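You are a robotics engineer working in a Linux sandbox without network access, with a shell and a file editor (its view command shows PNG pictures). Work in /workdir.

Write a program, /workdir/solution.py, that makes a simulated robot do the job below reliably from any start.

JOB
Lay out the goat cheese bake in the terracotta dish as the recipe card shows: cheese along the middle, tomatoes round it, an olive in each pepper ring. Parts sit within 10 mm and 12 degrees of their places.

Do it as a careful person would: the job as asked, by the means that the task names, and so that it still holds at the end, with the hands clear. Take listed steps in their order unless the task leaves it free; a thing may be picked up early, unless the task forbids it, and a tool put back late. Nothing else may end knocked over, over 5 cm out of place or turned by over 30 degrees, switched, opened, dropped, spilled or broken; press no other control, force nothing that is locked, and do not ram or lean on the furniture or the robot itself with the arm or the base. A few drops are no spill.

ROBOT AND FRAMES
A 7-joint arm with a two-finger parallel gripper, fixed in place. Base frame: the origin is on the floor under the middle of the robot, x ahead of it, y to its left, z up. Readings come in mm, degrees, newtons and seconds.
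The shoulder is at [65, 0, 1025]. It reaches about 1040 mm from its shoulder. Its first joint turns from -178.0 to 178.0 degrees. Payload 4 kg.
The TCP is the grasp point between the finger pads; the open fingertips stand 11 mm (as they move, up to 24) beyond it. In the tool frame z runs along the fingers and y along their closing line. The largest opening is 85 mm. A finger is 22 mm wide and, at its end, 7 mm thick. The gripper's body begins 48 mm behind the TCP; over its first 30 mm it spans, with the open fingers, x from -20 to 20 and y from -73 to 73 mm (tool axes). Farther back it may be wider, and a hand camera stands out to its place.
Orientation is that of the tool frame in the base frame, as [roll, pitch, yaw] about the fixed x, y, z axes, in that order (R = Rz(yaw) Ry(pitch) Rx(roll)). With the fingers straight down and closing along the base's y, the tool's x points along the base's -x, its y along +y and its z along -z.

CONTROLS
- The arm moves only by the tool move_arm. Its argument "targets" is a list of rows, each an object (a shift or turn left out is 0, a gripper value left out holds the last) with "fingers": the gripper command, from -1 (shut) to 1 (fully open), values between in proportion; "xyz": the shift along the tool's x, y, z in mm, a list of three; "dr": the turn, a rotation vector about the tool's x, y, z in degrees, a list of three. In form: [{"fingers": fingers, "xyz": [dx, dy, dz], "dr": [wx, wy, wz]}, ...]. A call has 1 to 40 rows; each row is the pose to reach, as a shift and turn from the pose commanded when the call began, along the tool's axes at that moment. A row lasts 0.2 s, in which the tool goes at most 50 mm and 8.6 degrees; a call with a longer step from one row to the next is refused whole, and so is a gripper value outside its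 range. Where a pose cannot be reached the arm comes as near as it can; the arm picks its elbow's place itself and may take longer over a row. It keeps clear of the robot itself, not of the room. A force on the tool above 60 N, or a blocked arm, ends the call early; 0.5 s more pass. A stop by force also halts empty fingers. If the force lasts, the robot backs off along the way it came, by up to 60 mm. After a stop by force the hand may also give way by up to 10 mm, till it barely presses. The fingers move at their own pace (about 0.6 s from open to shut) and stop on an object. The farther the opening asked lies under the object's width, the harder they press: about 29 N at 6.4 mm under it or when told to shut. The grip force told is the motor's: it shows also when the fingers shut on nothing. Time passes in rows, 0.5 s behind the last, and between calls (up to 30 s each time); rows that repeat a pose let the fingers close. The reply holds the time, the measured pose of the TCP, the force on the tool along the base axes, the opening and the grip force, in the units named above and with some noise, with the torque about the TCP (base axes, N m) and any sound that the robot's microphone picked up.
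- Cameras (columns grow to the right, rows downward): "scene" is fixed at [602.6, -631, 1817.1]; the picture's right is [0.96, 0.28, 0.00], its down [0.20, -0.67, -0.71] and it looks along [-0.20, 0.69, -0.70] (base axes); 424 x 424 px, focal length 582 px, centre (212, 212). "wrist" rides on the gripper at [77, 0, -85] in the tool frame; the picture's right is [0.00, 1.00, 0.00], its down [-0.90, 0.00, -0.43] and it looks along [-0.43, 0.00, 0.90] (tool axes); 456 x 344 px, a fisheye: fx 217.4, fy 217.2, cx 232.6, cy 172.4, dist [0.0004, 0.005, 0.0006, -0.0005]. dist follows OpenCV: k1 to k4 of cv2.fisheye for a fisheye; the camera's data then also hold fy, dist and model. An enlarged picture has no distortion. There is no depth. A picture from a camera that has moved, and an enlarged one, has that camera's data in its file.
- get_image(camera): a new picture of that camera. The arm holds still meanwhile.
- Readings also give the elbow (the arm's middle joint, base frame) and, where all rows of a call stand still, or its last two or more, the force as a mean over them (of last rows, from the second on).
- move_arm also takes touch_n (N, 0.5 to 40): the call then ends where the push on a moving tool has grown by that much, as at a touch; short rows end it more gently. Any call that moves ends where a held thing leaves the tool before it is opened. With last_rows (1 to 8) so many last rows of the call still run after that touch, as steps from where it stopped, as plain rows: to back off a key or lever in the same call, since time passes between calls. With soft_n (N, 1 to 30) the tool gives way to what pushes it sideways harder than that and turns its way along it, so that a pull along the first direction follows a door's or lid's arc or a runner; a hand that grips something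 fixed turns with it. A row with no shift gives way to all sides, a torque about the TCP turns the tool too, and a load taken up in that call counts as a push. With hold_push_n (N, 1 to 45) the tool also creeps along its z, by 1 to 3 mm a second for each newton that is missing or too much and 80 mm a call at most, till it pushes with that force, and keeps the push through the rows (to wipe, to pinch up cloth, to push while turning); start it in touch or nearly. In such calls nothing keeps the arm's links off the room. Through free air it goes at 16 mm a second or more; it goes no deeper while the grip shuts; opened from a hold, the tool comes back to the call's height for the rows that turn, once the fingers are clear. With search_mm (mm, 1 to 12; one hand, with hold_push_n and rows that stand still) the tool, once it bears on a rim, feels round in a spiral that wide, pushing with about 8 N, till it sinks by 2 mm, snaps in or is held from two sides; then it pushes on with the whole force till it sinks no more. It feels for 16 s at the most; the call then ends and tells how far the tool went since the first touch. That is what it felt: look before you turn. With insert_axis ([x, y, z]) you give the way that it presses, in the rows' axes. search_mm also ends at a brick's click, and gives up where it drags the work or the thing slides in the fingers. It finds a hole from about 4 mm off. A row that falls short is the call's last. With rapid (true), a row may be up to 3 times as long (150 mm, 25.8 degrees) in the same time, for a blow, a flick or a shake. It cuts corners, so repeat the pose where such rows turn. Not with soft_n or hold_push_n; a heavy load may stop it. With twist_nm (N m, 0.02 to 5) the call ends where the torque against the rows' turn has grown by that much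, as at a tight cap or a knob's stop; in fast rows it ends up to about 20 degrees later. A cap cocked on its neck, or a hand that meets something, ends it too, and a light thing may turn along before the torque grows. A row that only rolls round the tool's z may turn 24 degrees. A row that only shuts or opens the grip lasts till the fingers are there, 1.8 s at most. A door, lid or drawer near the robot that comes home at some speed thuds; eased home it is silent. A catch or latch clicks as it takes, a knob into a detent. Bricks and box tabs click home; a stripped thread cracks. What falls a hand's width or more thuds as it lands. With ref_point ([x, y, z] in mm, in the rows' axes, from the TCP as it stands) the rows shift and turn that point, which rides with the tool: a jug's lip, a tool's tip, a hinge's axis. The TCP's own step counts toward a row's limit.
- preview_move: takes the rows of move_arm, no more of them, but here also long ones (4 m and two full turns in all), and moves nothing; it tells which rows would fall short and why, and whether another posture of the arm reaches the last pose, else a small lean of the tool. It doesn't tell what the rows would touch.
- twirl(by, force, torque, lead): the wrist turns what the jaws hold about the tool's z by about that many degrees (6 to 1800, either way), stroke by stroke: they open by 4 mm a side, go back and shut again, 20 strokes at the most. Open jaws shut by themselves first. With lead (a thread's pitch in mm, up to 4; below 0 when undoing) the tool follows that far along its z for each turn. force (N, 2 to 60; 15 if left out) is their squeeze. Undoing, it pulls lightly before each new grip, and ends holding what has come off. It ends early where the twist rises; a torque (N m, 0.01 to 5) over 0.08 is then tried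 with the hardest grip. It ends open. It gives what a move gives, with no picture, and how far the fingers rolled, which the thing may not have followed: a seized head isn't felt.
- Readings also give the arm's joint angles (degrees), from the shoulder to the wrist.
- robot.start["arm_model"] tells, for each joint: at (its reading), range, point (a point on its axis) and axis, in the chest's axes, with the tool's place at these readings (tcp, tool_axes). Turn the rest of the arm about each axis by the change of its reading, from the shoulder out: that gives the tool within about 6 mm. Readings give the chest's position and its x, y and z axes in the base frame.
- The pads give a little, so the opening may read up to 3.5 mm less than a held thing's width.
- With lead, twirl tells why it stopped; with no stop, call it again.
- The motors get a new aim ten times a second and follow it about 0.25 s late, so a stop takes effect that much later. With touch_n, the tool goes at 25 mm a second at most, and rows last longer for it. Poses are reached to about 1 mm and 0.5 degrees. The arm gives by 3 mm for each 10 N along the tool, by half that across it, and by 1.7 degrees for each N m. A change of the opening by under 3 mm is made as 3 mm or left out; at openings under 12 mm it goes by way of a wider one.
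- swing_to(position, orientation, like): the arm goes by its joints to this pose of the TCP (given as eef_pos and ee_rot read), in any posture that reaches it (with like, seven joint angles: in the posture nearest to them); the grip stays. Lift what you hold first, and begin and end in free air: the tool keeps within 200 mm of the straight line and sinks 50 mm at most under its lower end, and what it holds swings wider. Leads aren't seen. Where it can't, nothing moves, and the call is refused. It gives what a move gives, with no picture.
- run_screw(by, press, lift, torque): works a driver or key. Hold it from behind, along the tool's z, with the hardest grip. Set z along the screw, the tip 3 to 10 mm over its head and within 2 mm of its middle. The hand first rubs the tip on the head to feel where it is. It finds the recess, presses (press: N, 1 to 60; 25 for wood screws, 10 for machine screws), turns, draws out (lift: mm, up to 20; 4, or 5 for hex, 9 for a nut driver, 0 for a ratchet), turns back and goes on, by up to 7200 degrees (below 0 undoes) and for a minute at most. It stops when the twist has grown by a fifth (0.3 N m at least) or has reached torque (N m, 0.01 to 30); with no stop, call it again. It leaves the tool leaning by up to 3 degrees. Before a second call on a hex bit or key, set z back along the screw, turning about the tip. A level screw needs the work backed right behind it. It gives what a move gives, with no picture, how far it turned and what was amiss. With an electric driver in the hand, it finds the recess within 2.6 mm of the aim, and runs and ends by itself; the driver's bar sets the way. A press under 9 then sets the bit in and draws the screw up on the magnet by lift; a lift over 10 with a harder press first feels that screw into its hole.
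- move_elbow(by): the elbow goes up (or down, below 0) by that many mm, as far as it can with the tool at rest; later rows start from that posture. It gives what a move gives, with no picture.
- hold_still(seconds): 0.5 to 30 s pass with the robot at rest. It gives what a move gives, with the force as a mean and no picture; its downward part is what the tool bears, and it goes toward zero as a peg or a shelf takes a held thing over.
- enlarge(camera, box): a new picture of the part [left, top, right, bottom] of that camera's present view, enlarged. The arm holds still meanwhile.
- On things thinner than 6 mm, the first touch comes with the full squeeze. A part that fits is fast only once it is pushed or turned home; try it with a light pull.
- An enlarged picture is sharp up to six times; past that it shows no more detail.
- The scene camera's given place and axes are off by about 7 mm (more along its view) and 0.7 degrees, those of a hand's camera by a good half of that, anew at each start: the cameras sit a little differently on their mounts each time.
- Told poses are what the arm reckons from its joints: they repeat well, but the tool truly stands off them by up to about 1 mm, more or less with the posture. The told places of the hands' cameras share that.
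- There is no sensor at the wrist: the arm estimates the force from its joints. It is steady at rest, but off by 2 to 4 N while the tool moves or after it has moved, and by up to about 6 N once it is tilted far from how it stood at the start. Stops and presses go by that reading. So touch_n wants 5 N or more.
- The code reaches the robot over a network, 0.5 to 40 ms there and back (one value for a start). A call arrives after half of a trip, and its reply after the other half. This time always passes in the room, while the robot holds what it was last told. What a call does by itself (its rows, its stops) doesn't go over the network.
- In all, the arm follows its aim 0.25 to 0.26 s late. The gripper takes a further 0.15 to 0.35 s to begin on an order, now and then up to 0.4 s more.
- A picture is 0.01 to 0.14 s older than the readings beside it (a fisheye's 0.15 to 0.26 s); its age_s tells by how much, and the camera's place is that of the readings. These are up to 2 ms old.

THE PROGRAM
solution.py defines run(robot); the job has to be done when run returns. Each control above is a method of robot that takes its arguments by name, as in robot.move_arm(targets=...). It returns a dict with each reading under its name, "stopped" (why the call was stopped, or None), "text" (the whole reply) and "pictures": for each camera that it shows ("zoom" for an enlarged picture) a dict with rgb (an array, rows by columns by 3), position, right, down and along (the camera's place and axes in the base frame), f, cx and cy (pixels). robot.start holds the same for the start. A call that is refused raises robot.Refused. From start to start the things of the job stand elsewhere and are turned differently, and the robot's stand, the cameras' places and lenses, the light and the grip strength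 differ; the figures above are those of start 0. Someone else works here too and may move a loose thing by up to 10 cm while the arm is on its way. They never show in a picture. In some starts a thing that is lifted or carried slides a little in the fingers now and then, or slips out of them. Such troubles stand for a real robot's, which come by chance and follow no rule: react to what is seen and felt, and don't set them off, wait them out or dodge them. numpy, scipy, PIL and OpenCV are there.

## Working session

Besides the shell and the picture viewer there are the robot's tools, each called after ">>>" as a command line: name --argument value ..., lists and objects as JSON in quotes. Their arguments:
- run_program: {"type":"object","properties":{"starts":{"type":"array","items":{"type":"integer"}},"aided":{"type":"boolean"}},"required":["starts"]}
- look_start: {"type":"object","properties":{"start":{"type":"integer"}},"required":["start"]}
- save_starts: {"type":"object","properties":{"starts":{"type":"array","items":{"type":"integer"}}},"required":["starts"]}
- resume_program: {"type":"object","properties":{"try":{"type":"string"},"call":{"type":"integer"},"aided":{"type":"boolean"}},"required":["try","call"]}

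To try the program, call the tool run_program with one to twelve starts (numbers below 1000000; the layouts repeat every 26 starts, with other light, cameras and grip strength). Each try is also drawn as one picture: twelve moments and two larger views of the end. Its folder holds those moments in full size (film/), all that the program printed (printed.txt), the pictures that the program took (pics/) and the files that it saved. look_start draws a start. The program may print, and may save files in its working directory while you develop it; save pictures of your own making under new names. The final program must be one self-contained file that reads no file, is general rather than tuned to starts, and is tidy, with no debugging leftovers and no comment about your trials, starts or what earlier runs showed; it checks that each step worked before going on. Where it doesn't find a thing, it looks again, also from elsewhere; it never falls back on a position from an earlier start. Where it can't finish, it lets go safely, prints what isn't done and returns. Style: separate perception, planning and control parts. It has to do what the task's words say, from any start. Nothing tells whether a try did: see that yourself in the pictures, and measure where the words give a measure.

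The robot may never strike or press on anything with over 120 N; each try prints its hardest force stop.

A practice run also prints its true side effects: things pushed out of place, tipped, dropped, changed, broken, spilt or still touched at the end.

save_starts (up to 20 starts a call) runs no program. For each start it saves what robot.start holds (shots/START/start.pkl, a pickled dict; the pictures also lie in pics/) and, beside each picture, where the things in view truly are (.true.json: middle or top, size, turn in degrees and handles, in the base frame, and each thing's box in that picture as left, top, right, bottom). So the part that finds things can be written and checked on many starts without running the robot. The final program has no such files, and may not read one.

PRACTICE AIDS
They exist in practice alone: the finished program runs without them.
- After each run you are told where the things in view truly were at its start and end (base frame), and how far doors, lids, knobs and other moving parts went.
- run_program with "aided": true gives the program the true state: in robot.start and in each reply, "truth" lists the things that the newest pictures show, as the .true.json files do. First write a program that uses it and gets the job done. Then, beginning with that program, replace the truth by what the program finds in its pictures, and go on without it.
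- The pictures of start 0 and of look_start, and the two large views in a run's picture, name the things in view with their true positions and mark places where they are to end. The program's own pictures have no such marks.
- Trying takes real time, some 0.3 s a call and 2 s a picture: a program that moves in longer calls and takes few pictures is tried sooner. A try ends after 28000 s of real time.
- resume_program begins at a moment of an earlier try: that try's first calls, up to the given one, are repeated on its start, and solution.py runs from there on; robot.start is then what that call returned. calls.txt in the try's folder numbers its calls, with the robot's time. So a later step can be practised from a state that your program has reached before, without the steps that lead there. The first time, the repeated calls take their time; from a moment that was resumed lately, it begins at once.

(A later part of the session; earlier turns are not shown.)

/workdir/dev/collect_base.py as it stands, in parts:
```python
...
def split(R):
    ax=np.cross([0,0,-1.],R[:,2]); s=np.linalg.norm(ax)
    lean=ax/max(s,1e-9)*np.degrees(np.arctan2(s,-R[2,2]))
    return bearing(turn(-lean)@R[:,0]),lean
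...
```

>>> run_program --starts '[0,1,3,7,15,18]' --aided true

```text
start 0: the program ran to its end; ended at 768 s after 571 calls; force stops 0; side effects: none; picture: runs/013_start0/film.png
truly, at the start (base frame, mm): terracotta dish middle [320.0, 467.0, 762.0], turned -2.0 degrees; plum tomato middle [-31.0, 642.0, 760.0], turned 48.0 degrees; plum tomato middle [33.0, 578.0, 760.0], turned 54.0 degrees; plum tomato middle [30.0, 702.0, 760.0], turned 51.0 degrees; plum tomato middle [93.0, 638.0, 760.0], turned 38.0 degrees; plum tomato middle [90.0, 762.0, 760.0], turned 40.0 degrees; plum tomato middle [153.0, 698.0, 760.0], turned 54.0 degrees; goat cheese round middle [662.0, 278.0, 750.0], turned 77.0 degrees; pepper ring middle [656.0, 55.0, 745.0], turned 20.0 degrees; black olive middle [571.0, 33.0, 748.0], turned -62.0 degrees; goat cheese round middle [233.0, 198.0, 750.0], turned 47.0 degrees; pepper ring middle [300.0, 151.0, 745.0], turned -64.0 degrees; black olive middle [403.0, 34.0, 748.0], turned 169.0 degrees; goat cheese round middle [450.0, 93.0, 762.0], turned -122.0 degrees; pepper ring middle [400.0, 161.0, 757.0], turned -20.0 degrees; black olive middle [539.0, 345.0, 749.0], turned -11.0 degrees
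truly, at the end (base frame, mm): terracotta dish middle [320.0, 467.0, 762.0], turned -2.0 degrees; plum tomato middle [316.0, 407.0, 768.0], turned -2.0 degrees; plum tomato middle [245.0, 421.0, 768.0], turned -19.0 degrees; plum tomato middle [323.0, 529.0, 768.0], turned -4.0 degrees; plum tomato middle [397.0, 516.0, 768.0], turned 158.0 degrees; plum tomato middle [249.0, 523.0, 768.0], turned 15.0 degrees; plum tomato middle [392.0, 414.0, 768.0], turned 14.0 degrees; goat cheese round middle [261.0, 471.0, 761.0], turned 119.0 degrees; pepper ring middle [320.0, 467.0, 776.0], turned 76.0 degrees; black olive middle [264.0, 471.0, 779.0], turned 10.0 degrees; goat cheese round middle [320.0, 467.0, 761.0], turned 44.0 degrees; pepper ring middle [261.0, 472.0, 776.0], turned -21.0 degrees; black olive middle [380.0, 464.0, 780.0], turned 177.0 degrees; goat cheese round middle [379.0, 463.0, 761.0], turned -94.0 degrees; pepper ring middle [380.0, 463.0, 776.0], turned 38.0 degrees; black olive middle [319.0, 468.0, 780.0], turned 18.0 degrees
Trying again: the fingers did not get hold of the olive.
Trying again: no olive lies where one was seen.
Trying again: the olive slipped out.
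The bake is laid out.

start 1: the program ran to its end; ended at 1419 s after 1035 calls; force stops 0; side effects: none; picture: runs/013_start1/film.png
truly, at the start (base frame, mm): terracotta dish middle [259.0, 515.0, 762.0], turned 48.0 degrees; plum tomato middle [-42.0, 643.0, 760.0], turned 66.0 degrees; plum tomato middle [37.0, 601.0, 760.0], turned 72.0 degrees; plum tomato middle [-3.0, 718.0, 760.0], turned 69.0 degrees; plum tomato middle [77.0, 677.0, 760.0], turned 56.0 degrees; plum tomato middle [36.0, 794.0, 760.0], turned 58.0 degrees; plum tomato middle [116.0, 752.0, 760.0], turned 72.0 degrees; goat cheese round middle [318.0, 223.0, 750.0], turned 55.0 degrees; pepper ring middle [600.0, 19.0, 745.0], turned 2.0 degrees; black olive middle [641.0, 298.0, 760.0], turned -78.0 degrees; goat cheese round middle [417.0, 89.0, 750.0], turned 107.0 degrees; pepper ring middle [356.0, 374.0, 745.0], turned 71.0 degrees; black olive middle [734.0, 219.0, 748.0], turned 60.0 degrees; goat cheese round middle [434.0, 263.0, 762.0], turned 88.0 degrees; pepper ring middle [745.0, 423.0, 745.0], turned -41.0 degrees; black olive middle [506.0, 310.0, 760.0], turned 11.0 degrees
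truly, at the end (base frame, mm): terracotta dish middle [259.0, 515.0, 762.0], turned 48.0 degrees; plum tomato middle [347.0, 533.0, 768.0], turned -118.0 degrees; plum tomato middle [304.0, 473.0, 768.0], turned 47.0 degrees; plum tomato middle [213.0, 556.0, 768.0], turned 47.0 degrees; plum tomato middle [170.0, 495.0, 768.0], turned 63.0 degrees; plum tomato middle [245.0, 426.0, 768.0], turned 32.0 degrees; plum tomato middle [271.0, 603.0, 768.0], turned 30.0 degrees; goat cheese round middle [259.0, 514.0, 761.0], turned 87.0 degrees; pepper ring middle [259.0, 515.0, 776.0], turned 65.0 degrees; black olive middle [258.0, 516.0, 780.0], turned -115.0 degrees; goat cheese round middle [217.0, 471.0, 761.0], turned 170.0 degrees; pepper ring middle [299.0, 558.0, 776.0], turned 129.0 degrees; black olive middle [300.0, 557.0, 780.0], turned 42.0 degrees; goat cheese round middle [300.0, 559.0, 761.0], turned 120.0 degrees; pepper ring middle [218.0, 470.0, 776.0], turned 21.0 degrees; black olive middle [217.0, 471.0, 780.0], turned 70.0 degrees
Trying again: stopped on the way: stopped in row 21: the held thing left the tool; the commanded pose is now the measured one.
Trying again: the dish has moved.
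Trying again: the dish has moved.
Trying again: the dish has moved.
Trying again: the dish has moved.
Trying again: the dish has moved.
Trying again: the dish has moved.
Trying again: the dish has moved.
Trying again: the dish has moved.
Trying again: the fingers did not get hold of the olive.
Trying again: the fingers did not get hold of the olive.
Trying again: the olive slipped out.
Trying again: the olive could not be made out.
Trying again: no olive lies where one was seen.
Not done: olive at (0, 0) in the dish

start 3: the program ran to its end; ended at 841 s after 612 calls; force stops 0; side effects: none; picture: runs/013_start3/film.png
truly, at the start (base frame, mm): terracotta dish middle [370.0, 382.0, 762.0], turned -44.0 degrees; plum tomato middle [68.0, 653.0, 760.0], turned 34.0 degrees; plum tomato middle [114.0, 575.0, 760.0], turned 40.0 degrees; plum tomato middle [141.0, 696.0, 760.0], turned 37.0 degrees; plum tomato middle [187.0, 618.0, 760.0], turned 24.0 degrees; plum tomato middle [215.0, 739.0, 760.0], turned 26.0 degrees; plum tomato middle [260.0, 662.0, 760.0], turned 40.0 degrees; goat cheese round middle [300.0, 170.0, 750.0], turned 109.0 degrees; pepper ring middle [584.0, 292.0, 752.0], turned 131.0 degrees; black olive middle [646.0, 261.0, 748.0], turned 37.0 degrees; goat cheese round middle [615.0, -45.0, 757.0], turned -70.0 degrees; pepper ring middle [554.0, 184.0, 757.0], turned 96.0 degrees; black olive middle [431.0, 85.0, 760.0], turned 136.0 degrees; goat cheese round middle [776.0, 148.0, 750.0], turned 149.0 degrees; pepper ring middle [713.0, 226.0, 745.0], turned -80.0 degrees; black olive middle [745.0, 53.0, 748.0], turned -55.0 degrees
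truly, at the end (base frame, mm): terracotta dish middle [370.0, 382.0, 762.0], turned -44.0 degrees; plum tomato middle [413.0, 427.0, 768.0], turned -44.0 degrees; plum tomato middle [463.0, 365.0, 768.0], turned -61.0 degrees; plum tomato middle [283.0, 397.0, 768.0], turned -58.0 degrees; plum tomato middle [389.0, 294.0, 768.0], turned -27.0 degrees; plum tomato middle [327.0, 338.0, 768.0], turned 133.0 degrees; plum tomato middle [349.0, 472.0, 768.0], turned -28.0 degrees; goat cheese round middle [370.0, 382.0, 761.0], turned 171.0 degrees; pepper ring middle [370.0, 381.0, 776.0], turned 100.0 degrees; black olive middle [414.0, 339.0, 780.0], turned -45.0 degrees; goat cheese round middle [413.0, 340.0, 761.0], turned -53.0 degrees; pepper ring middle [413.0, 340.0, 776.0], turned 127.0 degrees; black olive middle [330.0, 423.0, 780.0], turned 121.0 degrees; goat cheese round middle [327.0, 423.0, 761.0], turned -165.0 degrees; pepper ring middle [327.0, 423.0, 776.0], turned -34.0 degrees; black olive middle [371.0, 380.0, 780.0], turned 134.0 degrees
Trying again: stopped on the way: stopped in row 8: the held thing left the tool; the commanded pose is now the measured one.
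Trying again: the tomato slipped out.
Trying again: the tomato slipped out.
The bake is laid out.

start 7: the program ran to its end; ended at 1319 s after 1042 calls; force stops 0; side effects: bake tomato broken; bake olive broken; picture: runs/013_start7/film.png
truly, at the start (base frame, mm): terracotta dish middle [337.0, 441.0, 762.0], turned -123.0 degrees; plum tomato middle [9.0, 649.0, 760.0], turned 40.0 degrees; plum tomato middle [64.0, 577.0, 760.0], turned 47.0 degrees; plum tomato middle [77.0, 700.0, 760.0], turned 44.0 degrees; plum tomato middle [132.0, 628.0, 760.0], turned 30.0 degrees; plum tomato middle [145.0, 751.0, 760.0], turned 32.0 degrees; plum tomato middle [199.0, 680.0, 760.0], turned 46.0 degrees; goat cheese round middle [430.0, 79.0, 750.0], turned 87.0 degrees; pepper ring middle [467.0, 240.0, 757.0], turned 146.0 degrees; black olive middle [552.0, 25.0, 748.0], turned -32.0 degrees; goat cheese round middle [652.0, 321.0, 756.0], turned 129.0 degrees; pepper ring middle [577.0, 113.0, 757.0], turned 62.0 degrees; black olive middle [670.0, 153.0, 749.0], turned 8.0 degrees; goat cheese round middle [585.0, 409.0, 750.0], turned 14.0 degrees; pepper ring middle [663.0, 236.0, 757.0], turned -154.0 degrees; black olive middle [483.0, 344.0, 748.0], turned -73.0 degrees
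truly, at the end (base frame, mm): terracotta dish middle [337.0, 441.0, 762.0], turned -123.0 degrees; plum tomato middle [337.0, 352.0, 768.0], turned 41.0 degrees; plum tomato middle [253.0, 406.0, 768.0], turned 74.0 degrees; plum tomato middle [418.0, 475.0, 768.0], turned 73.0 degrees; plum tomato middle [285.0, 474.0, 768.0], turned 57.0 degrees; plum tomato middle [333.0, 531.0, 768.0], turned 40.0 degrees; plum tomato middle [387.0, 407.0, 768.0], turned 56.0 degrees; goat cheese round middle [369.0, 490.0, 761.0], turned 130.0 degrees; pepper ring middle [370.0, 491.0, 776.0], turned 113.0 degrees; black olive middle [308.0, 384.0, 780.0], turned 30.0 degrees; goat cheese round middle [342.0, 438.0, 761.0], turned 142.0 degrees; pepper ring middle [340.0, 440.0, 776.0], turned 104.0 degrees; black olive middle [340.0, 439.0, 780.0], turned 76.0 degrees; goat cheese round middle [304.0, 391.0, 761.0], turned 26.0 degrees; pepper ring middle [303.0, 388.0, 776.0], turned -49.0 degrees; black olive middle [370.0, 488.0, 780.0], turned 49.0 degrees
Trying again: the tomato has moved.
Trying again: the olive slipped out.
Trying again: the olive slipped out.
Trying again: the fingers did not get hold of the olive.
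Trying again: the fingers did not get hold of the olive.
Trying again: the olive slipped out.
Trying again: the olive slipped out.
Trying again: the dish has moved.
Trying again: no olive lies where one was seen.
Trying again: no olive lies where one was seen.
Not done: olive at (0, 0) in the dish

start 15: the program ran to its end; ended at 1387 s after 1048 calls; force stops 0; side effects: bake tomato broken; picture: runs/013_start15/film.png
truly, at the start (base frame, mm): terracotta dish middle [410.0, 368.0, 762.0], turned -40.0 degrees; plum tomato middle [94.0, 617.0, 760.0], turned 38.0 degrees; plum tomato middle [146.0, 544.0, 760.0], turned 45.0 degrees; plum tomato middle [164.0, 666.0, 760.0], turned 42.0 degrees; plum tomato middle [216.0, 593.0, 760.0], turned 29.0 degrees; plum tomato middle [233.0, 715.0, 760.0], turned 30.0 degrees; plum tomato middle [285.0, 642.0, 760.0], turned 44.0 degrees; goat cheese round middle [359.0, 145.0, 750.0], turned -34.0 degrees; pepper ring middle [655.0, 194.0, 757.0], turned 106.0 degrees; black olive middle [620.0, 150.0, 760.0], turned -101.0 degrees; goat cheese round middle [533.0, 94.0, 762.0], turned -153.0 degrees; pepper ring middle [263.0, 211.0, 745.0], turned 123.0 degrees; black olive middle [430.0, 91.0, 748.0], turned 116.0 degrees; goat cheese round middle [740.0, 184.0, 750.0], turned 14.0 degrees; pepper ring middle [666.0, -60.0, 757.0], turned -160.0 degrees; black olive middle [795.0, 2.0, 749.0], turned 47.0 degrees
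truly, at the end (base frame, mm): terracotta dish middle [410.0, 368.0, 762.0], turned -40.0 degrees; plum tomato middle [450.0, 415.0, 768.0], turned -42.0 degrees; plum tomato middle [386.0, 455.0, 768.0], turned -23.0 degrees; plum tomato middle [321.0, 377.0, 768.0], turned -59.0 degrees; plum tomato middle [435.0, 282.0, 768.0], turned -23.0 degrees; plum tomato middle [314.0, 521.0, 756.0], turned -6.0 degrees; plum tomato middle [501.0, 360.0, 768.0], turned -57.0 degrees; goat cheese round middle [411.0, 369.0, 761.0], turned -59.0 degrees; pepper ring middle [362.0, 412.0, 776.0], turned 142.0 degrees; black olive middle [360.0, 414.0, 779.0], turned 50.0 degrees; goat cheese round middle [456.0, 330.0, 761.0], turned -163.0 degrees; pepper ring middle [410.0, 368.0, 776.0], turned 127.0 degrees; black olive middle [414.0, 368.0, 780.0], turned 144.0 degrees; goat cheese round middle [364.0, 412.0, 761.0], turned 49.0 degrees; pepper ring middle [456.0, 329.0, 776.0], turned -126.0 degrees; black olive middle [457.0, 335.0, 780.0], turned 139.0 degrees
Trying again: stopped on the way: stopped in row 11: the held thing left the tool; the commanded pose is now the measured one.
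Trying again: the tomato could not be made out.
Trying again: no tomato lies where one was seen.
Trying again: the tomato could not be made out.
Trying again: no tomato lies where one was seen.
Trying again: the tomato could not be made out.
Trying again: no tomato lies where one was seen.
Trying again: the tomato could not be made out.
Trying again: no tomato lies where one was seen.
Trying again: the tomato could not be made out.
Trying again: stopped on the way: stopped in row 19: the held thing left the tool; the commanded pose is now the measured one.
Trying again: the olive slipped out.
Trying again: the olive slipped out.
Trying again: the olive slipped out.
Trying again: the olive slipped out.
Trying again: the olive slipped out.
Trying again: the olive slipped out.
Trying again: the olive slipped out.
Trying again: the olive slipped out.
Trying again: no olive lies where one was seen.
Trying again: the fingers did not get hold of the olive.
Trying again: no olive lies where one was seen.
Trying again: the olive slipped out.
Trying again: the fingers did not get hold of the olive.
Not done: tomato at (0, -61) in the dish; olive at (-60, 0) in the dish

start 18: the program ran to its end; ended at 1400 s after 986 calls; force stops 0; side effects: none; picture: runs/013_start18/film.png
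truly, at the start (base frame, mm): terracotta dish middle [356.0, 357.0, 762.0], turned -45.0 degrees; plum tomato middle [19.0, 515.0, 760.0], turned 46.0 degrees; plum tomato middle [80.0, 449.0, 760.0], turned 52.0 degrees; plum tomato middle [81.0, 573.0, 760.0], turned 49.0 degrees; plum tomato middle [142.0, 506.0, 760.0], turned 36.0 degrees; plum tomato middle [144.0, 630.0, 760.0], turned 38.0 degrees; plum tomato middle [205.0, 564.0, 760.0], turned 52.0 degrees; goat cheese round middle [277.0, 197.0, 750.0], turned 134.0 degrees; pepper ring middle [741.0, 93.0, 754.0], turned -153.0 degrees; black olive middle [579.0, 339.0, 748.0], turned -24.0 degrees; goat cheese round middle [701.0, -9.0, 750.0], turned 57.0 degrees; pepper ring middle [653.0, -107.0, 745.0], turned 160.0 degrees; black olive middle [621.0, 129.0, 760.0], turned 21.0 degrees; goat cheese round middle [570.0, 264.0, 762.0], turned -45.0 degrees; pepper ring middle [519.0, -78.0, 745.0], turned 179.0 degrees; black olive middle [656.0, 284.0, 748.0], turned -69.0 degrees
truly, at the end (base frame, mm): terracotta dish middle [356.0, 357.0, 762.0], turned -45.0 degrees; plum tomato middle [339.0, 447.0, 768.0], turned -28.0 degrees; plum tomato middle [399.0, 400.0, 768.0], turned -46.0 degrees; plum tomato middle [81.0, 573.0, 760.0], turned 49.0 degrees; plum tomato middle [312.0, 314.0, 768.0], turned -45.0 degrees; plum tomato middle [444.0, 341.0, 768.0], turned -62.0 degrees; plum tomato middle [373.0, 270.0, 768.0], turned -29.0 degrees; goat cheese round middle [355.0, 357.0, 761.0], turned 179.0 degrees; pepper ring middle [398.0, 315.0, 776.0], turned -96.0 degrees; black olive middle [356.0, 357.0, 780.0], turned -40.0 degrees; goat cheese round middle [313.0, 400.0, 761.0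], turned 118.0 degrees; pepper ring middle [356.0, 358.0, 776.0], turned -140.0 degrees; black olive middle [313.0, 400.0, 780.0], turned 134.0 degrees; goat cheese round middle [400.0, 315.0, 761.0], turned -75.0 degrees; pepper ring middle [313.0, 400.0, 776.0], turned -135.0 degrees; black olive middle [398.0, 315.0, 780.0], turned 129.0 degrees
Trying again: the tomato slipped out.
Trying again: the tomato slipped out.
Trying again: the tomato slipped out.
Trying again: the dish has moved.
Trying again: the dish has moved.
Trying again: the dish has moved.
Trying again: the dish has moved.
Trying again: the dish has moved.
Trying again: the dish has moved.
Trying again: the dish has moved.
Trying again: the dish has moved.
Trying again: the dish has moved.
Trying again: the tomato has moved.
Trying again: the tomato slipped out.
Trying again: the tomato slipped out.
Trying again: the tomato slipped out.
Trying again: the tomato slipped out.
Trying again: the tomato slipped out.
Trying again: the tomato slipped out.
Not done: tomato at (-74, -51) in the dish
```

```bash
cd /workdir; cat > dev/tr.py <<'E'
import sys,re
d,a,b=sys.argv[1],float(sys.argv[2]),float(sys.argv[3])
for l in open(f'/workdir/runs/{d}/trace.txt'):
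    t=float(l.split()[0])
    if a<=t<=b and not re.search(r'find_parts|recheck_part| pic ' if len(sys.argv)<5 else sys.argv[4],l):
        l=re.sub(r'F \[[^,]*, [^,]*, ([^\]]*)\]',r'Fz\1',l);l=re.sub(r' j7 \S+','',l);l=re.sub(r' +',' ',l).replace('move_arm','mv').replace('hold_still 0','hs').replace(', ',' ')
        print(l.rstrip()[:170])
E
cat > dev/holds.py <<'E'
import sys,re,numpy as np
for d in sys.argv[1:]:
    print('==',d);cur=None
    for l in open(f'/workdir/runs/{d}/trace.txt'):
        if 'FILL' in l: kind=l.split()[3]
        if 'plan_transfer w' in l: w=l.split()[3];cur=[];t=l.split()[0];nud='N' if 'NUDGE' in l else '';pl=re.search(r'pick tilt (\d+)',l)[1]
        m=re.search(r'#(\d+) (\w+) (\d+).*op ([\d.]+)/([\d.]+) g ([\d.]+)',l)
        if m and cur is not None:
            h=re.search(r'HELD \[(.*)\] yaw (\S+) tilt (\S+)',l)
            if h or 'left' in l: cur.append((m[1],m[4],m[5],m[6],h and np.array(h[1].split(),float).round().astype(int).tolist(),h and h[2],h and h[3],'left' in l))
        if ('RESULT' in l or 'TROUBLE' in l) and cur:
            big=max(float(c[3]) for c in cur);H=[c for c in cur if c[4]]
            slid=len(H)>1 and (np.abs(np.subtract(H[0][4],H[-1][4])).max()>1.5 or abs(float(H[0][5])-float(H[-1][5]))>4)
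            if big>8 or slid or any(c[7] for c in cur):
                s=[];last=None
                for c in cur:
                    k=(c[2],round(float(c[3])/2),str(c[4]),c[7])
                    if k!=last: s.append(f"#{c[0]} {c[1]}/{c[2]}:{c[3]}"+(f" {str(c[4]).replace(', ',',')}y{c[5]}t{c[6]}" if c[4] else '')+('!' if c[7] else ''))
                    last=k
                print(t,kind,w+nud,'p'+pl,' '.join(s[:1]+s[1:][-4:]))
            cur=None
E
python3 dev/holds.py 013_start0 013_start1 013_start3 013_start7 013_start15 013_start18 | cut -c1-260
```

```text
== 013_start0
91.5 cheese 48.0 p8 #64 47.5/45.7:4.8 [-2,0,18]y2t0 #68 47.5/45.7:4.2 [-2,1,18]y2t0 #71 47.5/45.7:4.3 [-2,0,18]y-44t0
564.5 olive 17.6N p0 #420 12.8/12.1:2.8 [-3,1,28]y-5t144! #421 12.8/12.1:2.2 [-3,1,28]y-4t143 #424 10.8/11.4:0.1!
623.7 olive 20.5 p0 #465 19.2/17.8:3.4 [-6,-1,24]y-49t25 #467 17.2/17.8:0.0!
690.9 olive 17.6N p0 #521 18.8/14.9:0.0! #525 14.8/13.4:3.0 [-3,0,27]y21t1 #527 14.8/13.4:4.1 [-4,0,27]y21t1 #529 14.8/13.4:3.5 [-3,0,27]y21t1
== 013_start1
309.8 tomato 63.0 p32 #227 60.9/59.1:2.8 [0,0,17]y-91t0 #228 60.9/59.1:3.2 [0,0,17]y-91t0 #229 60.9/59.1:3.7 [0,0,16]y-91t0 #230 60.9/59.1:3.8 [0,0,17]y-91t0 #231 58.8/59.1:0.1!
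1100.6 olive 17.6N p0 #781 12.9/13.7:1.9 [-2,0,28]y-149t0 #782 12.9/13.7:1.1 [-2,0,29]y-149t0 #785 13.5/12.6:1.8 [-2,1,27]y-156t3 #786 13.5/12.6:1.3 [-2,2,27]y-156t3 #789 13.2/11.5:2.6 [-3,1,28]y-157t2
1144.7 olive 18.0N p0 #817 14.1/13.8:1.2 [0,0,27]y-177t2 #822 11.7/12.8:2.0 [-1,1,28]y-177t1 #825 12.9/12.0:3.2 [-1,1,27]y-177t5 #827 11.7/12.0:1.1 [0,0,28]y-175t10!
1222.1 olive 18.0N p0 #883 13.5/13.8:2.6 [0,1,27]y180t5 #884 13.5/13.8:3.4 [0,1,27]y180t5 #885 12.3/13.8:1.0 [0,1,28]y-178t11!
1334.4 olive 17.6 p0 #973 15.9/14.9:3.7 [3,1,27]y135t4 #975 14.1/14.9:0.1!
== 013_start3
92.7 cheese 48.0 p0 #64 47.2/45.7:2.8 [0,0,16]y79t0 #66 47.2/45.7:2.7 [0,0,16]y79t0 #67 47.2/45.7:3.5 [1,0,17]y79t0 #68 47.2/45.7:2.5 [0,0,17]y79t0 #71 47.2/45.7:3.5 [0,0,16]y-135t0
246.1 tomato 38.5 p0 #177 36.4/34.6:4.0 [-1,-1,19]y-0t1 #179 36.4/34.6:4.0 [0,0,19]y-0t1 #180 36.4/34.6:3.6 [-1,0,19]y-0t0 #181 34.6/34.6:0.1!
392.5 tomato 38.5 p16 #287 35.6/34.6:2.4 [0,-2,22]y3t0 #289 34.6/34.6:0.1!
423.9 tomato 38.5 p16 #310 35.3/34.6:1.9 [-1,0,23]y2t0 #315 34.9/33.8:2.6 [1,-1,22]y5t0 #319 33.5/33.1:1.9 [0,-2,22]y5t0 #322 33.5/32.3:2.0 [0,-2,22]y5t0 #324 32.4/32.3:0.0!
673.2 olive 17.6 p0 #505 14.4/12.2:4.4 [-2,0,26]y-15t2 #508 13.7/12.2:2.3 [-2,0,27]y-15t7 #509 13.7/12.2:3.3 [-2,0,28]y-15t7 #510 13.7/12.2:3.1 [-1,0,27]y-15t7 #514 13.7/12.2:2.5 [-2,0,28]y-15t7
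733.5 olive 17.6 p0 #541 14.8/14.9:0.0! #552 14.4/12.7:3.7 [-2,0,24]y-2t0 #553 14.4/12.7:3.8 [0,0,24]y-2t0 #554 14.4/12.7:4.1 [-1,0,24]y-2t0 #557 14.4/12.7:4.5 [0,0,25]y-2t0
792.6 olive 17.6 p0 #583 20.9/14.9:2.7 [0,0,25]y0t0! #591 14.8/13.2:4.4 [0,0,25]y0t0 #593 14.8/13.2:4.2 [0,0,24]y0t0 #594 14.8/13.2:5.1 [0,0,24]y0t0 #595 14.8/13.2:4.3 [0,0,24]y0t0
== 013_start7
127.5 cheese 48.0 p0 #93 47.6/45.7:16.7 [0,0,16]y73t0 #103 47.6/45.5:4.5 [1,0,16]y73t0 #104 47.6/45.5:5.3 [0,0,17]y73t0 #105 47.6/45.5:4.3 [1,0,17]y73t0 #108 47.6/45.5:4.1 [0,0,17]y73t0
396.6 tomato 38.5 p0 #292 34.7/34.6:0.4! #302 33.1/31.8:2.9 [0,0,20]y-1t2 #303 33.1/31.8:3.5 [-1,0,20]y-1t2 #304 32.9/31.8:2.5 [-1,0,19]y-1t2 #307 32.9/31.8:2.3 [0,0,20]y-1t2
551.7 olive 17.6 p0 #413 16.8/14.9:2.1 [0,1,25]y-1t0! #423 13.6/12.2:5.3 [0,0,24]y-1t0 #424 13.6/12.2:5.3 [-1,0,24]y-1t0 #425 13.6/12.2:5.3 [-1,1,24]y-2t0 #428 13.6/12.2:5.0 [0,0,24]y-1t0
641.1 olive 17.6N p0 #491 12.9/12.1:1.3 [0,0,27]y22t0 #495 11.5/10.9:3.2 [0,0,28]y18t3 #497 10.3/10.9:0.1!
685.2 olive 17.6N p0 #532 9.9/10.6:5.6 [-1,0,28]y7t11 #535 11.3/10.6:1.4 [-1,1,30]y0t25!
732.4 olive 17.6 p0 #562 16.1/14.9:5.3 [2,0,27]y-47t52 #563 16.1/14.9:4.9 [2,0,27]y-47t52 #564 14.0/14.9:0.1!
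757.6 olive 17.6 p0 #584 16.1/14.9:5.8 [2,0,28]y-48t52 #586 14.0/14.9:0.1!
908.8 olive 18.0N p0 #720 13.1/12.3:1.6 [1,-1,26]y17t2 #724 12.9/11.4:10.6 [0,0,26]y15t1! #725 11.5/11.4:38.9 [0,0,27]y12t1
951.9 olive 17.6 p0 #756 12.4/12.0:1.0 [-5,0,26]y9t1 #760 9.9/10.8:5.6 [-4,0,27]y6t15 #762 8.1/10.8:0.1!
994.0 olive 17.6 p0 #782 15.6/14.9:5.1 [2,0,27]y-37t53 #784 14.0/14.9:0.0!
1019.8 olive 17.6 p0 #804 13.6/14.9:32.1 [1,0,27]y-23t50 #818 15.6/14.6:2.9 [0,0,26]y-20t54 #819 15.6/14.6:3.3 [1,1,26]y-19t54 #820 15.6/14.6:2.9 [0,1,25]y-20t54 #823 15.6/14.6:3.5 [1,0,25]y-20t54
1179.7 olive 17.6 p0 #936 15.2/14.9:1.8 [2,0,26]y-28t54 #948 14.0/12.1:5.6 [1,0,27]y-20t49 #951 14.0/12.1:5.7 [1,1,27]y-20t49 #952 14.0/12.1:5.6 [1,0,27]y-20t49 #955 14.0/12.1:5.1 [2,0,28]y-20t49
== 013_start15
54.2 cheese 48.0 p0 #36 47.7/45.7:8.6 [1,0,17]y-1t0 #40 48.1/47.1:2.0 [1,0,17]y-1t0 #43 48.1/47.1:2.0 [0,0,16]y-1t0 #44 48.1/47.1:2.3 [1,0,17]y-1t0
95.0 cheese 48.0 p0 #68 46.7/45.7:34.6 [0,0,16]y-64t0 #69 47.1/45.7:3.9 [0,0,16]y-64t0 #70 47.1/45.7:4.4 [-1,-1,16]y-64t0 #71 47.1/45.7:4.3 [0,0,16]y-64t0 #72 47.1/45.7:3.9 [-1,0,16]y-64t1
130.8 cheese 48.0 p0 #96 47.7/45.7:7.9 [0,0,17]y-168t0 #103 47.7/45.7:7.9 [0,0,16]y-168t0
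325.5 tomato 63.0 p0 #238 59.3/59.1:0.1! #242 57.6/57.8:3.3 [1,0,11]y-89t0 #245 57.6/57.8:2.5 [1,0,11]y-89t1 #246 57.6/57.8:3.1 [1,0,11]y-90t0 #249 57.6/57.8:2.8 [0,0,11]y-90t0
369.0 tomato 38.5 p8 #270 34.8/34.6:0.1! #282 31.5/30.8:2.6 [0,-1,21]y0t1 #284 31.5/30.8:3.0 [0,-1,21]y0t1 #285 31.5/30.8:2.7 [0,-1,20]y0t1 #286 30.4/30.8:0.1!
600.1 pepper 41.0 p0 #419 39.1/37.6:8.9 [0,1,19]y91t0 #425 40.1/39.1:4.3 [-1,0,19]y92t0 #426 40.1/39.1:4.2 [0,0,19]y92t1 #427 40.1/39.1:3.8 [-1,0,19]y92t1 #430 40.1/39.1:3.8 [0,0,19]y92t1
754.9 olive 17.6 p0 #548 14.1/11.9:5.6 [-2,0,26]y-16t3 #550 14.1/11.9:6.1 [-2,-1,25]y-16t3 #551 14.1/11.9:6.6 [-2,0,26]y-16t4 #552 11.6/11.9:0.1!
798.8 olive 17.6 p0 #580 11.6/12.1:3.6 [0,1,29]y-2t136 #582 10.1/12.1:0.0!
834.7 olive 17.6 p0 #607 13.1/13.4:1.0 [-1,0,28]y-5t143 #610 12.7/12.2:1.4 [-1,0,28]y-5t141 #614 12.0/11.3:4.9 [-1,0,27]y-4t133 #616 14.1/11.3:0.1!
875.2 olive 17.6 p0 #644 12.7/12.3:1.6 [1,0,28]y18t143 #648 10.1/11.4:5.2 [1,0,29]y13t143 #649 10.1/11.4:4.7 [1,0,29]y13t143 #650 11.2/11.4:0.1!
914.2 olive 17.6 p0 #674 14.1/13.4:1.7 [-1,0,27]y-10t145 #678 12.0/12.7:3.8 [-1,1,28]y-5t136 #680 11.6/12.7:0.0!
985.2 olive 17.6 p0 #735 14.1/13.4:2.3 [2,0,28]y26t146 #736 14.1/13.4:1.5 [1,0,28]y26t145 #739 12.3/12.4:4.5 [2,-1,29]y25t142! #740 12.3/12.4:4.2 [2,-1,29]y25t142
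1052.2 olive 17.6 p0 #793 14.1/13.5:1.1 [2,-1,28]y25t142 #797 12.3/12.5:5.8 [3,0,28]y16t125! #798 12.0/12.5:3.1 [3,0,28]y15t124 #799 10.8/12.5:0.0!
1197.0 olive 19.1N p0 #914 15.6/15.0:1.1 [-1,1,27]y138t1 #918 14.8/13.9:2.4 [-1,1,27]y140t2 #919 14.8/13.9:3.2 [-1,1,27]y140t2 #921 13.1/13.9:0.0!
1294.6 olive 21.8 p8 #991 17.7/17.6:1.3 [-3,2,26]y111t76 #995 16.0/16.3:0.0! #999 15.6/15.0:1.4 [-4,0,27]y116t53
== 013_start18
238.1 tomato 38.5 p0 #176 36.8/34.6:4.4 [0,0,18]y-0t0 #177 36.8/34.6:5.1 [0,0,18]y-0t0 #178 34.3/34.6:0.9! #180 34.6/35.3:1.0 [0,-2,25]y-1t13
266.0 tomato 38.5 p0 #199 36.4/34.6:3.4 [0,0,19]y-0t0 #201 35.7/34.6:2.0 [1,-1,21]y-0t4! #202 35.7/34.6:2.4 [1,-1,20]y-0t4 #203 35.7/34.6:2.5 [0,-1,21]y-0t4 #204 35.7/34.6:2.8 [1,-1,20]y-0t4
301.8 tomato 38.5 p0 #226 36.8/34.6:4.0 [0,-1,20]y3t0 #228 34.3/34.6:0.4!
371.5 tomato 63.0 p0 #279 59.5/59.1:0.1! #280 60.5/59.1:3.5 [1,0,16]y-91t0 #282 60.5/59.1:3.8 [1,0,15]y-91t0 #288 60.5/59.1:3.6 [0,0,15]y-92t1 #289 60.5/59.1:3.5 [1,0,15]y-92t0
895.4 tomato 38.5 p0 #620 36.4/34.6:3.8 [0,0,19]y-1t0 #623 35.7/34.6:1.8 [0,0,21]y-1t5 #624 35.7/34.6:2.3 [0,-2,20]y-1t5 #625 35.7/34.6:2.1 [0,-1,20]y-1t5 #626 35.7/34.6:2.0 [0,0,20]y-1t5
932.3 tomato 38.5 p0 #647 36.4/34.6:3.5 [0,-1,19]y-0t0 #649 35.7/34.6:3.3 [0,-1,20]y-1t2! #650 35.7/34.6:3.1 [0,-1,20]y-1t2 #651 35.7/34.6:2.7 [0,-1,20]y-1t2
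968.6 tomato 38.5 p0 #674 36.4/34.6:3.7 [1,-1,19]y-1t0 #676 35.7/34.6:2.5 [1,-1,20]y-1t4! #677 35.7/34.6:2.5 [0,-1,21]y-1t4 #678 35.7/34.6:2.8 [1,-1,20]y-1t4
1005.0 tomato 38.5 p0 #701 36.4/34.6:3.6 [0,-1,19]y-2t0 #703 34.3/34.6:0.6!
1033.0 tomato 38.5 p0 #724 36.4/34.6:3.9 [0,0,19]y0t0 #726 35.7/34.6:2.2 [1,-1,21]y-1t5! #727 35.7/34.6:2.3 [1,-1,21]y-1t5 #728 35.7/34.6:2.3 [0,-1,21]y-1t5 #730 35.7/34.6:2.7 [0,-1,20]y-0t4
1069.5 tomato 38.5 p0 #751 36.4/34.6:3.2 [0,0,20]y-1t0 #754 35.7/34.6:2.8 [-1,-1,20]y-1t3 #755 35.7/34.6:2.6 [-1,-2,20]y-1t3 #756 35.7/34.6:2.4 [-1,-1,20]y-1t3 #757 36.0/34.6:2.9 [0,0,20]y-1t2
1260.7 olive 17.6 p0 #893 15.0/14.9:0.0! #899 15.0/13.6:3.4 [1,0,24]y-1t0 #900 15.0/13.6:3.5 [1,0,25]y-2t1 #901 15.0/13.6:2.6 [0,0,24]y-2t0 #904 15.0/13.6:3.3 [0,0,24]y-2t1
1303.7 olive 18.0 p8 #926 16.1/15.3:1.1 [1,0,26]y-15t2 #932 16.1/14.3:3.8 [0,0,24]y-11t3 #933 16.1/14.3:3.5 [0,0,25]y-11t3 #934 16.1/14.3:3.5 [0,1,25]y-10t4 #937 16.1/14.3:3.3 [0,0,25]y-10t3
1352.0 olive 18.0 p0 #964 16.4/15.3:1.3 [-5,0,23]y11t0! #969 15.7/14.2:3.1 [-6,0,25]y8t2 #971 15.7/14.2:2.4 [-5,0,24]y9t1 #972 15.7/14.2:3.0 [-5,0,24]y8t2 #973 15.7/14.2:2.7 [-5,0,24]y8t2
```

```bash
cd /workdir; t(){ python3 dev/tr.py $1 $2 $3 | sed -E 's/\[[0-9. -]+\] Fz/Fz/' | cut -c1-130; echo; }; t 013_start15 101 112; t 013_start7 134 146; t 013_start7 403 420; t 013_start3 797 815; t 013_start7 1026 1040; t 013_start18 378 390
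```

```text
 101.5 #65 mv 14 T Fz1.0 op 64.4/64.0 g 0.2
 103.0 #66 mv 3 Fz1.0 op 49.2/49.2 g 0.0
 104.0 #67 hs Fz1.1 op 49.2/49.2 g 0.0
 105.9 #68 mv 3 Fz1.1 op 46.7/45.7 g 34.6 HELD [-0.1 -0.2 16.1] yaw -64 tilt 0
 106.9 #69 hs Fz1.1 op 47.1/45.7 g 3.9 HELD [-0.3 -0.2 16.1] yaw -64 tilt 0
 108.4 #70 mv 5 Fz-2.0 op 47.1/45.7 g 4.4 HELD [-1. -0.7 16.3] yaw -64 tilt 0
 109.9 #71 mv 5 Fz-2.7 op 47.1/45.7 g 4.3 HELD [-0.4 -0.1 16.2] yaw -64 tilt 0

 135.3 #91 mv 3 Fz0.1 op 49.2/49.2 g 0.0
 136.3 #92 hs Fz-0.1 op 49.2/49.2 g 0.0
 138.2 #93 mv 3 Fz0.1 op 47.6/45.7 g 16.7 HELD [ 0.2 0.1 16.3] yaw 73 tilt 0
 139.2 #94 hs Fz0.9 op 47.6/45.7 g 8.1 HELD [ 0.2 0. 16.8] yaw 73 tilt 0
 140.6 #95 mv 3 Fz0.2 op 57.5/57.2 g 0.1
 141.6 #96 hs Fz0.1 op 57.5/57.2 g 0.1
 143.1 #97 mv 3 Fz0.2 op 47.6/46.9 g 0.7
 144.1 #98 hs Fz0.1 op 47.6/46.9 g 0.3
 145.6 #99 mv 3 Fz0.3 op 55.7/55.8 g 0.1

 403.3 #289 mv 13 T Fz-1.3 op 54.7/54.5 g 0.0
 405.0 #290 mv 3 Fz-1.1 op 40.0/39.7 g 0.1
 406.0 #291 hs Fz-1.3 op 40.0/39.7 g 0.2
 408.1 #292 mv 3 Fz-1.1 op 34.7/34.6 g 0.4 stopped in row 3: the held thing left the tool; the commande
 409.1 #293 hs Fz-1.3 op 34.7/34.6 g 0.1
 410.4 #294 mv 3 Fz-1.1 op 45.5/45.0 g 0.0
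 411.4 #295 hs Fz-1.3 op 45.5/45.0 g 0.1
 412.9 #296 mv 3 Fz-0.9 op 34.0/33.1 g 0.3
 413.9 #297 hs Fz-1.3 op 34.0/33.1 g 0.4
 415.4 #298 mv 3 Fz-1.2 op 43.7/43.7 g 0.1
 416.4 #299 hs Fz-1.3 op 43.7/43.7 g 0.2
 417.7 #300 mv 3 Fz-1.4 op 33.1/31.8 g 3.4 HELD [-0.4 -0.1 19.6] yaw -1 tilt 2
 418.7 #301 hs Fz-1.3 op 33.1/31.8 g 3.4 HELD [-0.4 -0.1 19.6] yaw -1 tilt 2

 799.8 #580 mv 14 T Fz0.5 op 33.1/33.6 g 0.1
 801.3 #581 mv 3 Fz0.6 op 19.1/18.8 g 0.0
 802.3 #582 hs Fz0.5 op 19.1/18.8 g 0.0
 804.1 #583 mv 3 Fz0.5 op 20.9/14.9 g 2.7 stopped in row 3: the held thing left the tool; the commande HELD [ 0.2 -0.1 24.6] yaw 0
 805.1 #584 hs Fz0.5 op 15.1/14.9 g 1.3 HELD [ 0.2 -0. 24.6] yaw 0 tilt 0
 806.7 #585 mv 3 Fz0.5 op 24.8/24.5 g 0.0
 807.7 #586 hs Fz0.5 op 24.8/24.5 g 0.0
 809.2 #587 mv 3 Fz0.5 op 15.1/13.8 g 1.8 HELD [ 0.2 -0. 24.6] yaw 0 tilt 0
 810.2 #588 hs Fz0.4 op 15.1/13.8 g 2.5 HELD [ 0.2 -0. 24.6] yaw 0 tilt 0
 811.7 #589 mv 3 Fz0.5 op 23.8/23.9 g 0.0
 812.8 #590 hs Fz0.5 op 23.8/23.9 g 0.0
 814.3 #591 mv 3 Fz0.5 op 14.8/13.2 g 4.4 HELD [ 0.2 -0. 24.6] yaw 0 tilt 0

1027.9 #801 mv 14 T Fz-2.1 op 34.5/33.6 g 0.1
1029.4 #802 mv 3 Fz-1.9 op 18.4/18.8 g 0.1
1030.4 #803 hs Fz-2.2 op 18.4/18.8 g 0.1
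1031.6 #804 mv 3 Fz-1.3 op 13.6/14.9 g 32.1 HELD [ 0.7 0.3 26.6] yaw -23 tilt 50
1032.6 #805 hs Fz-1.8 op 15.6/14.9 g 0.7
1034.1 #806 mv 3 Fz-2.1 op 24.4/24.3 g 0.0
1035.1 #807 hs Fz-2.3 op 24.4/24.3 g 0.0
1036.6 #808 mv 3 Fz-0.5 op 14.5/13.6 g 2.8 HELD [ 0.7 0.4 26.6] yaw -21 tilt 51
1037.6 #809 hs Fz-0.5 op 14.5/13.6 g 2.4 HELD [ 0.7 0.4 26.6] yaw -21 tilt 51
1039.1 #810 mv 3 Fz-1.8 op 23.2/23.6 g 0.1

 381.0 #276 mv 13 T Fz0.9 op 71.0/71.0 g 0.1
 382.5 #277 mv 3 Fz1.1 op 64.4/64.2 g 0.1
 383.5 #278 hs Fz1.1 op 64.4/64.2 g 0.1
 385.9 #279 mv 3 Fz0.9 op 59.5/59.1 g 0.1 stopped in row 3: the held thing left the tool; the commande
 386.9 #280 hs Fz0.9 op 60.5/59.1 g 3.5 HELD [ 1.2 -0.1 15.7] yaw -91 tilt 0
 388.4 #281 mv 5 Fz-1.4 op 60.5/59.1 g 4.3 HELD [ 1.1 0.1 15.6] yaw -91 tilt 0
 389.9 #282 mv 5 Fz-0.7 op 60.5/59.1 g 3.8 HELD [ 1.4 -0.5 15.3] yaw -91 tilt 0
```

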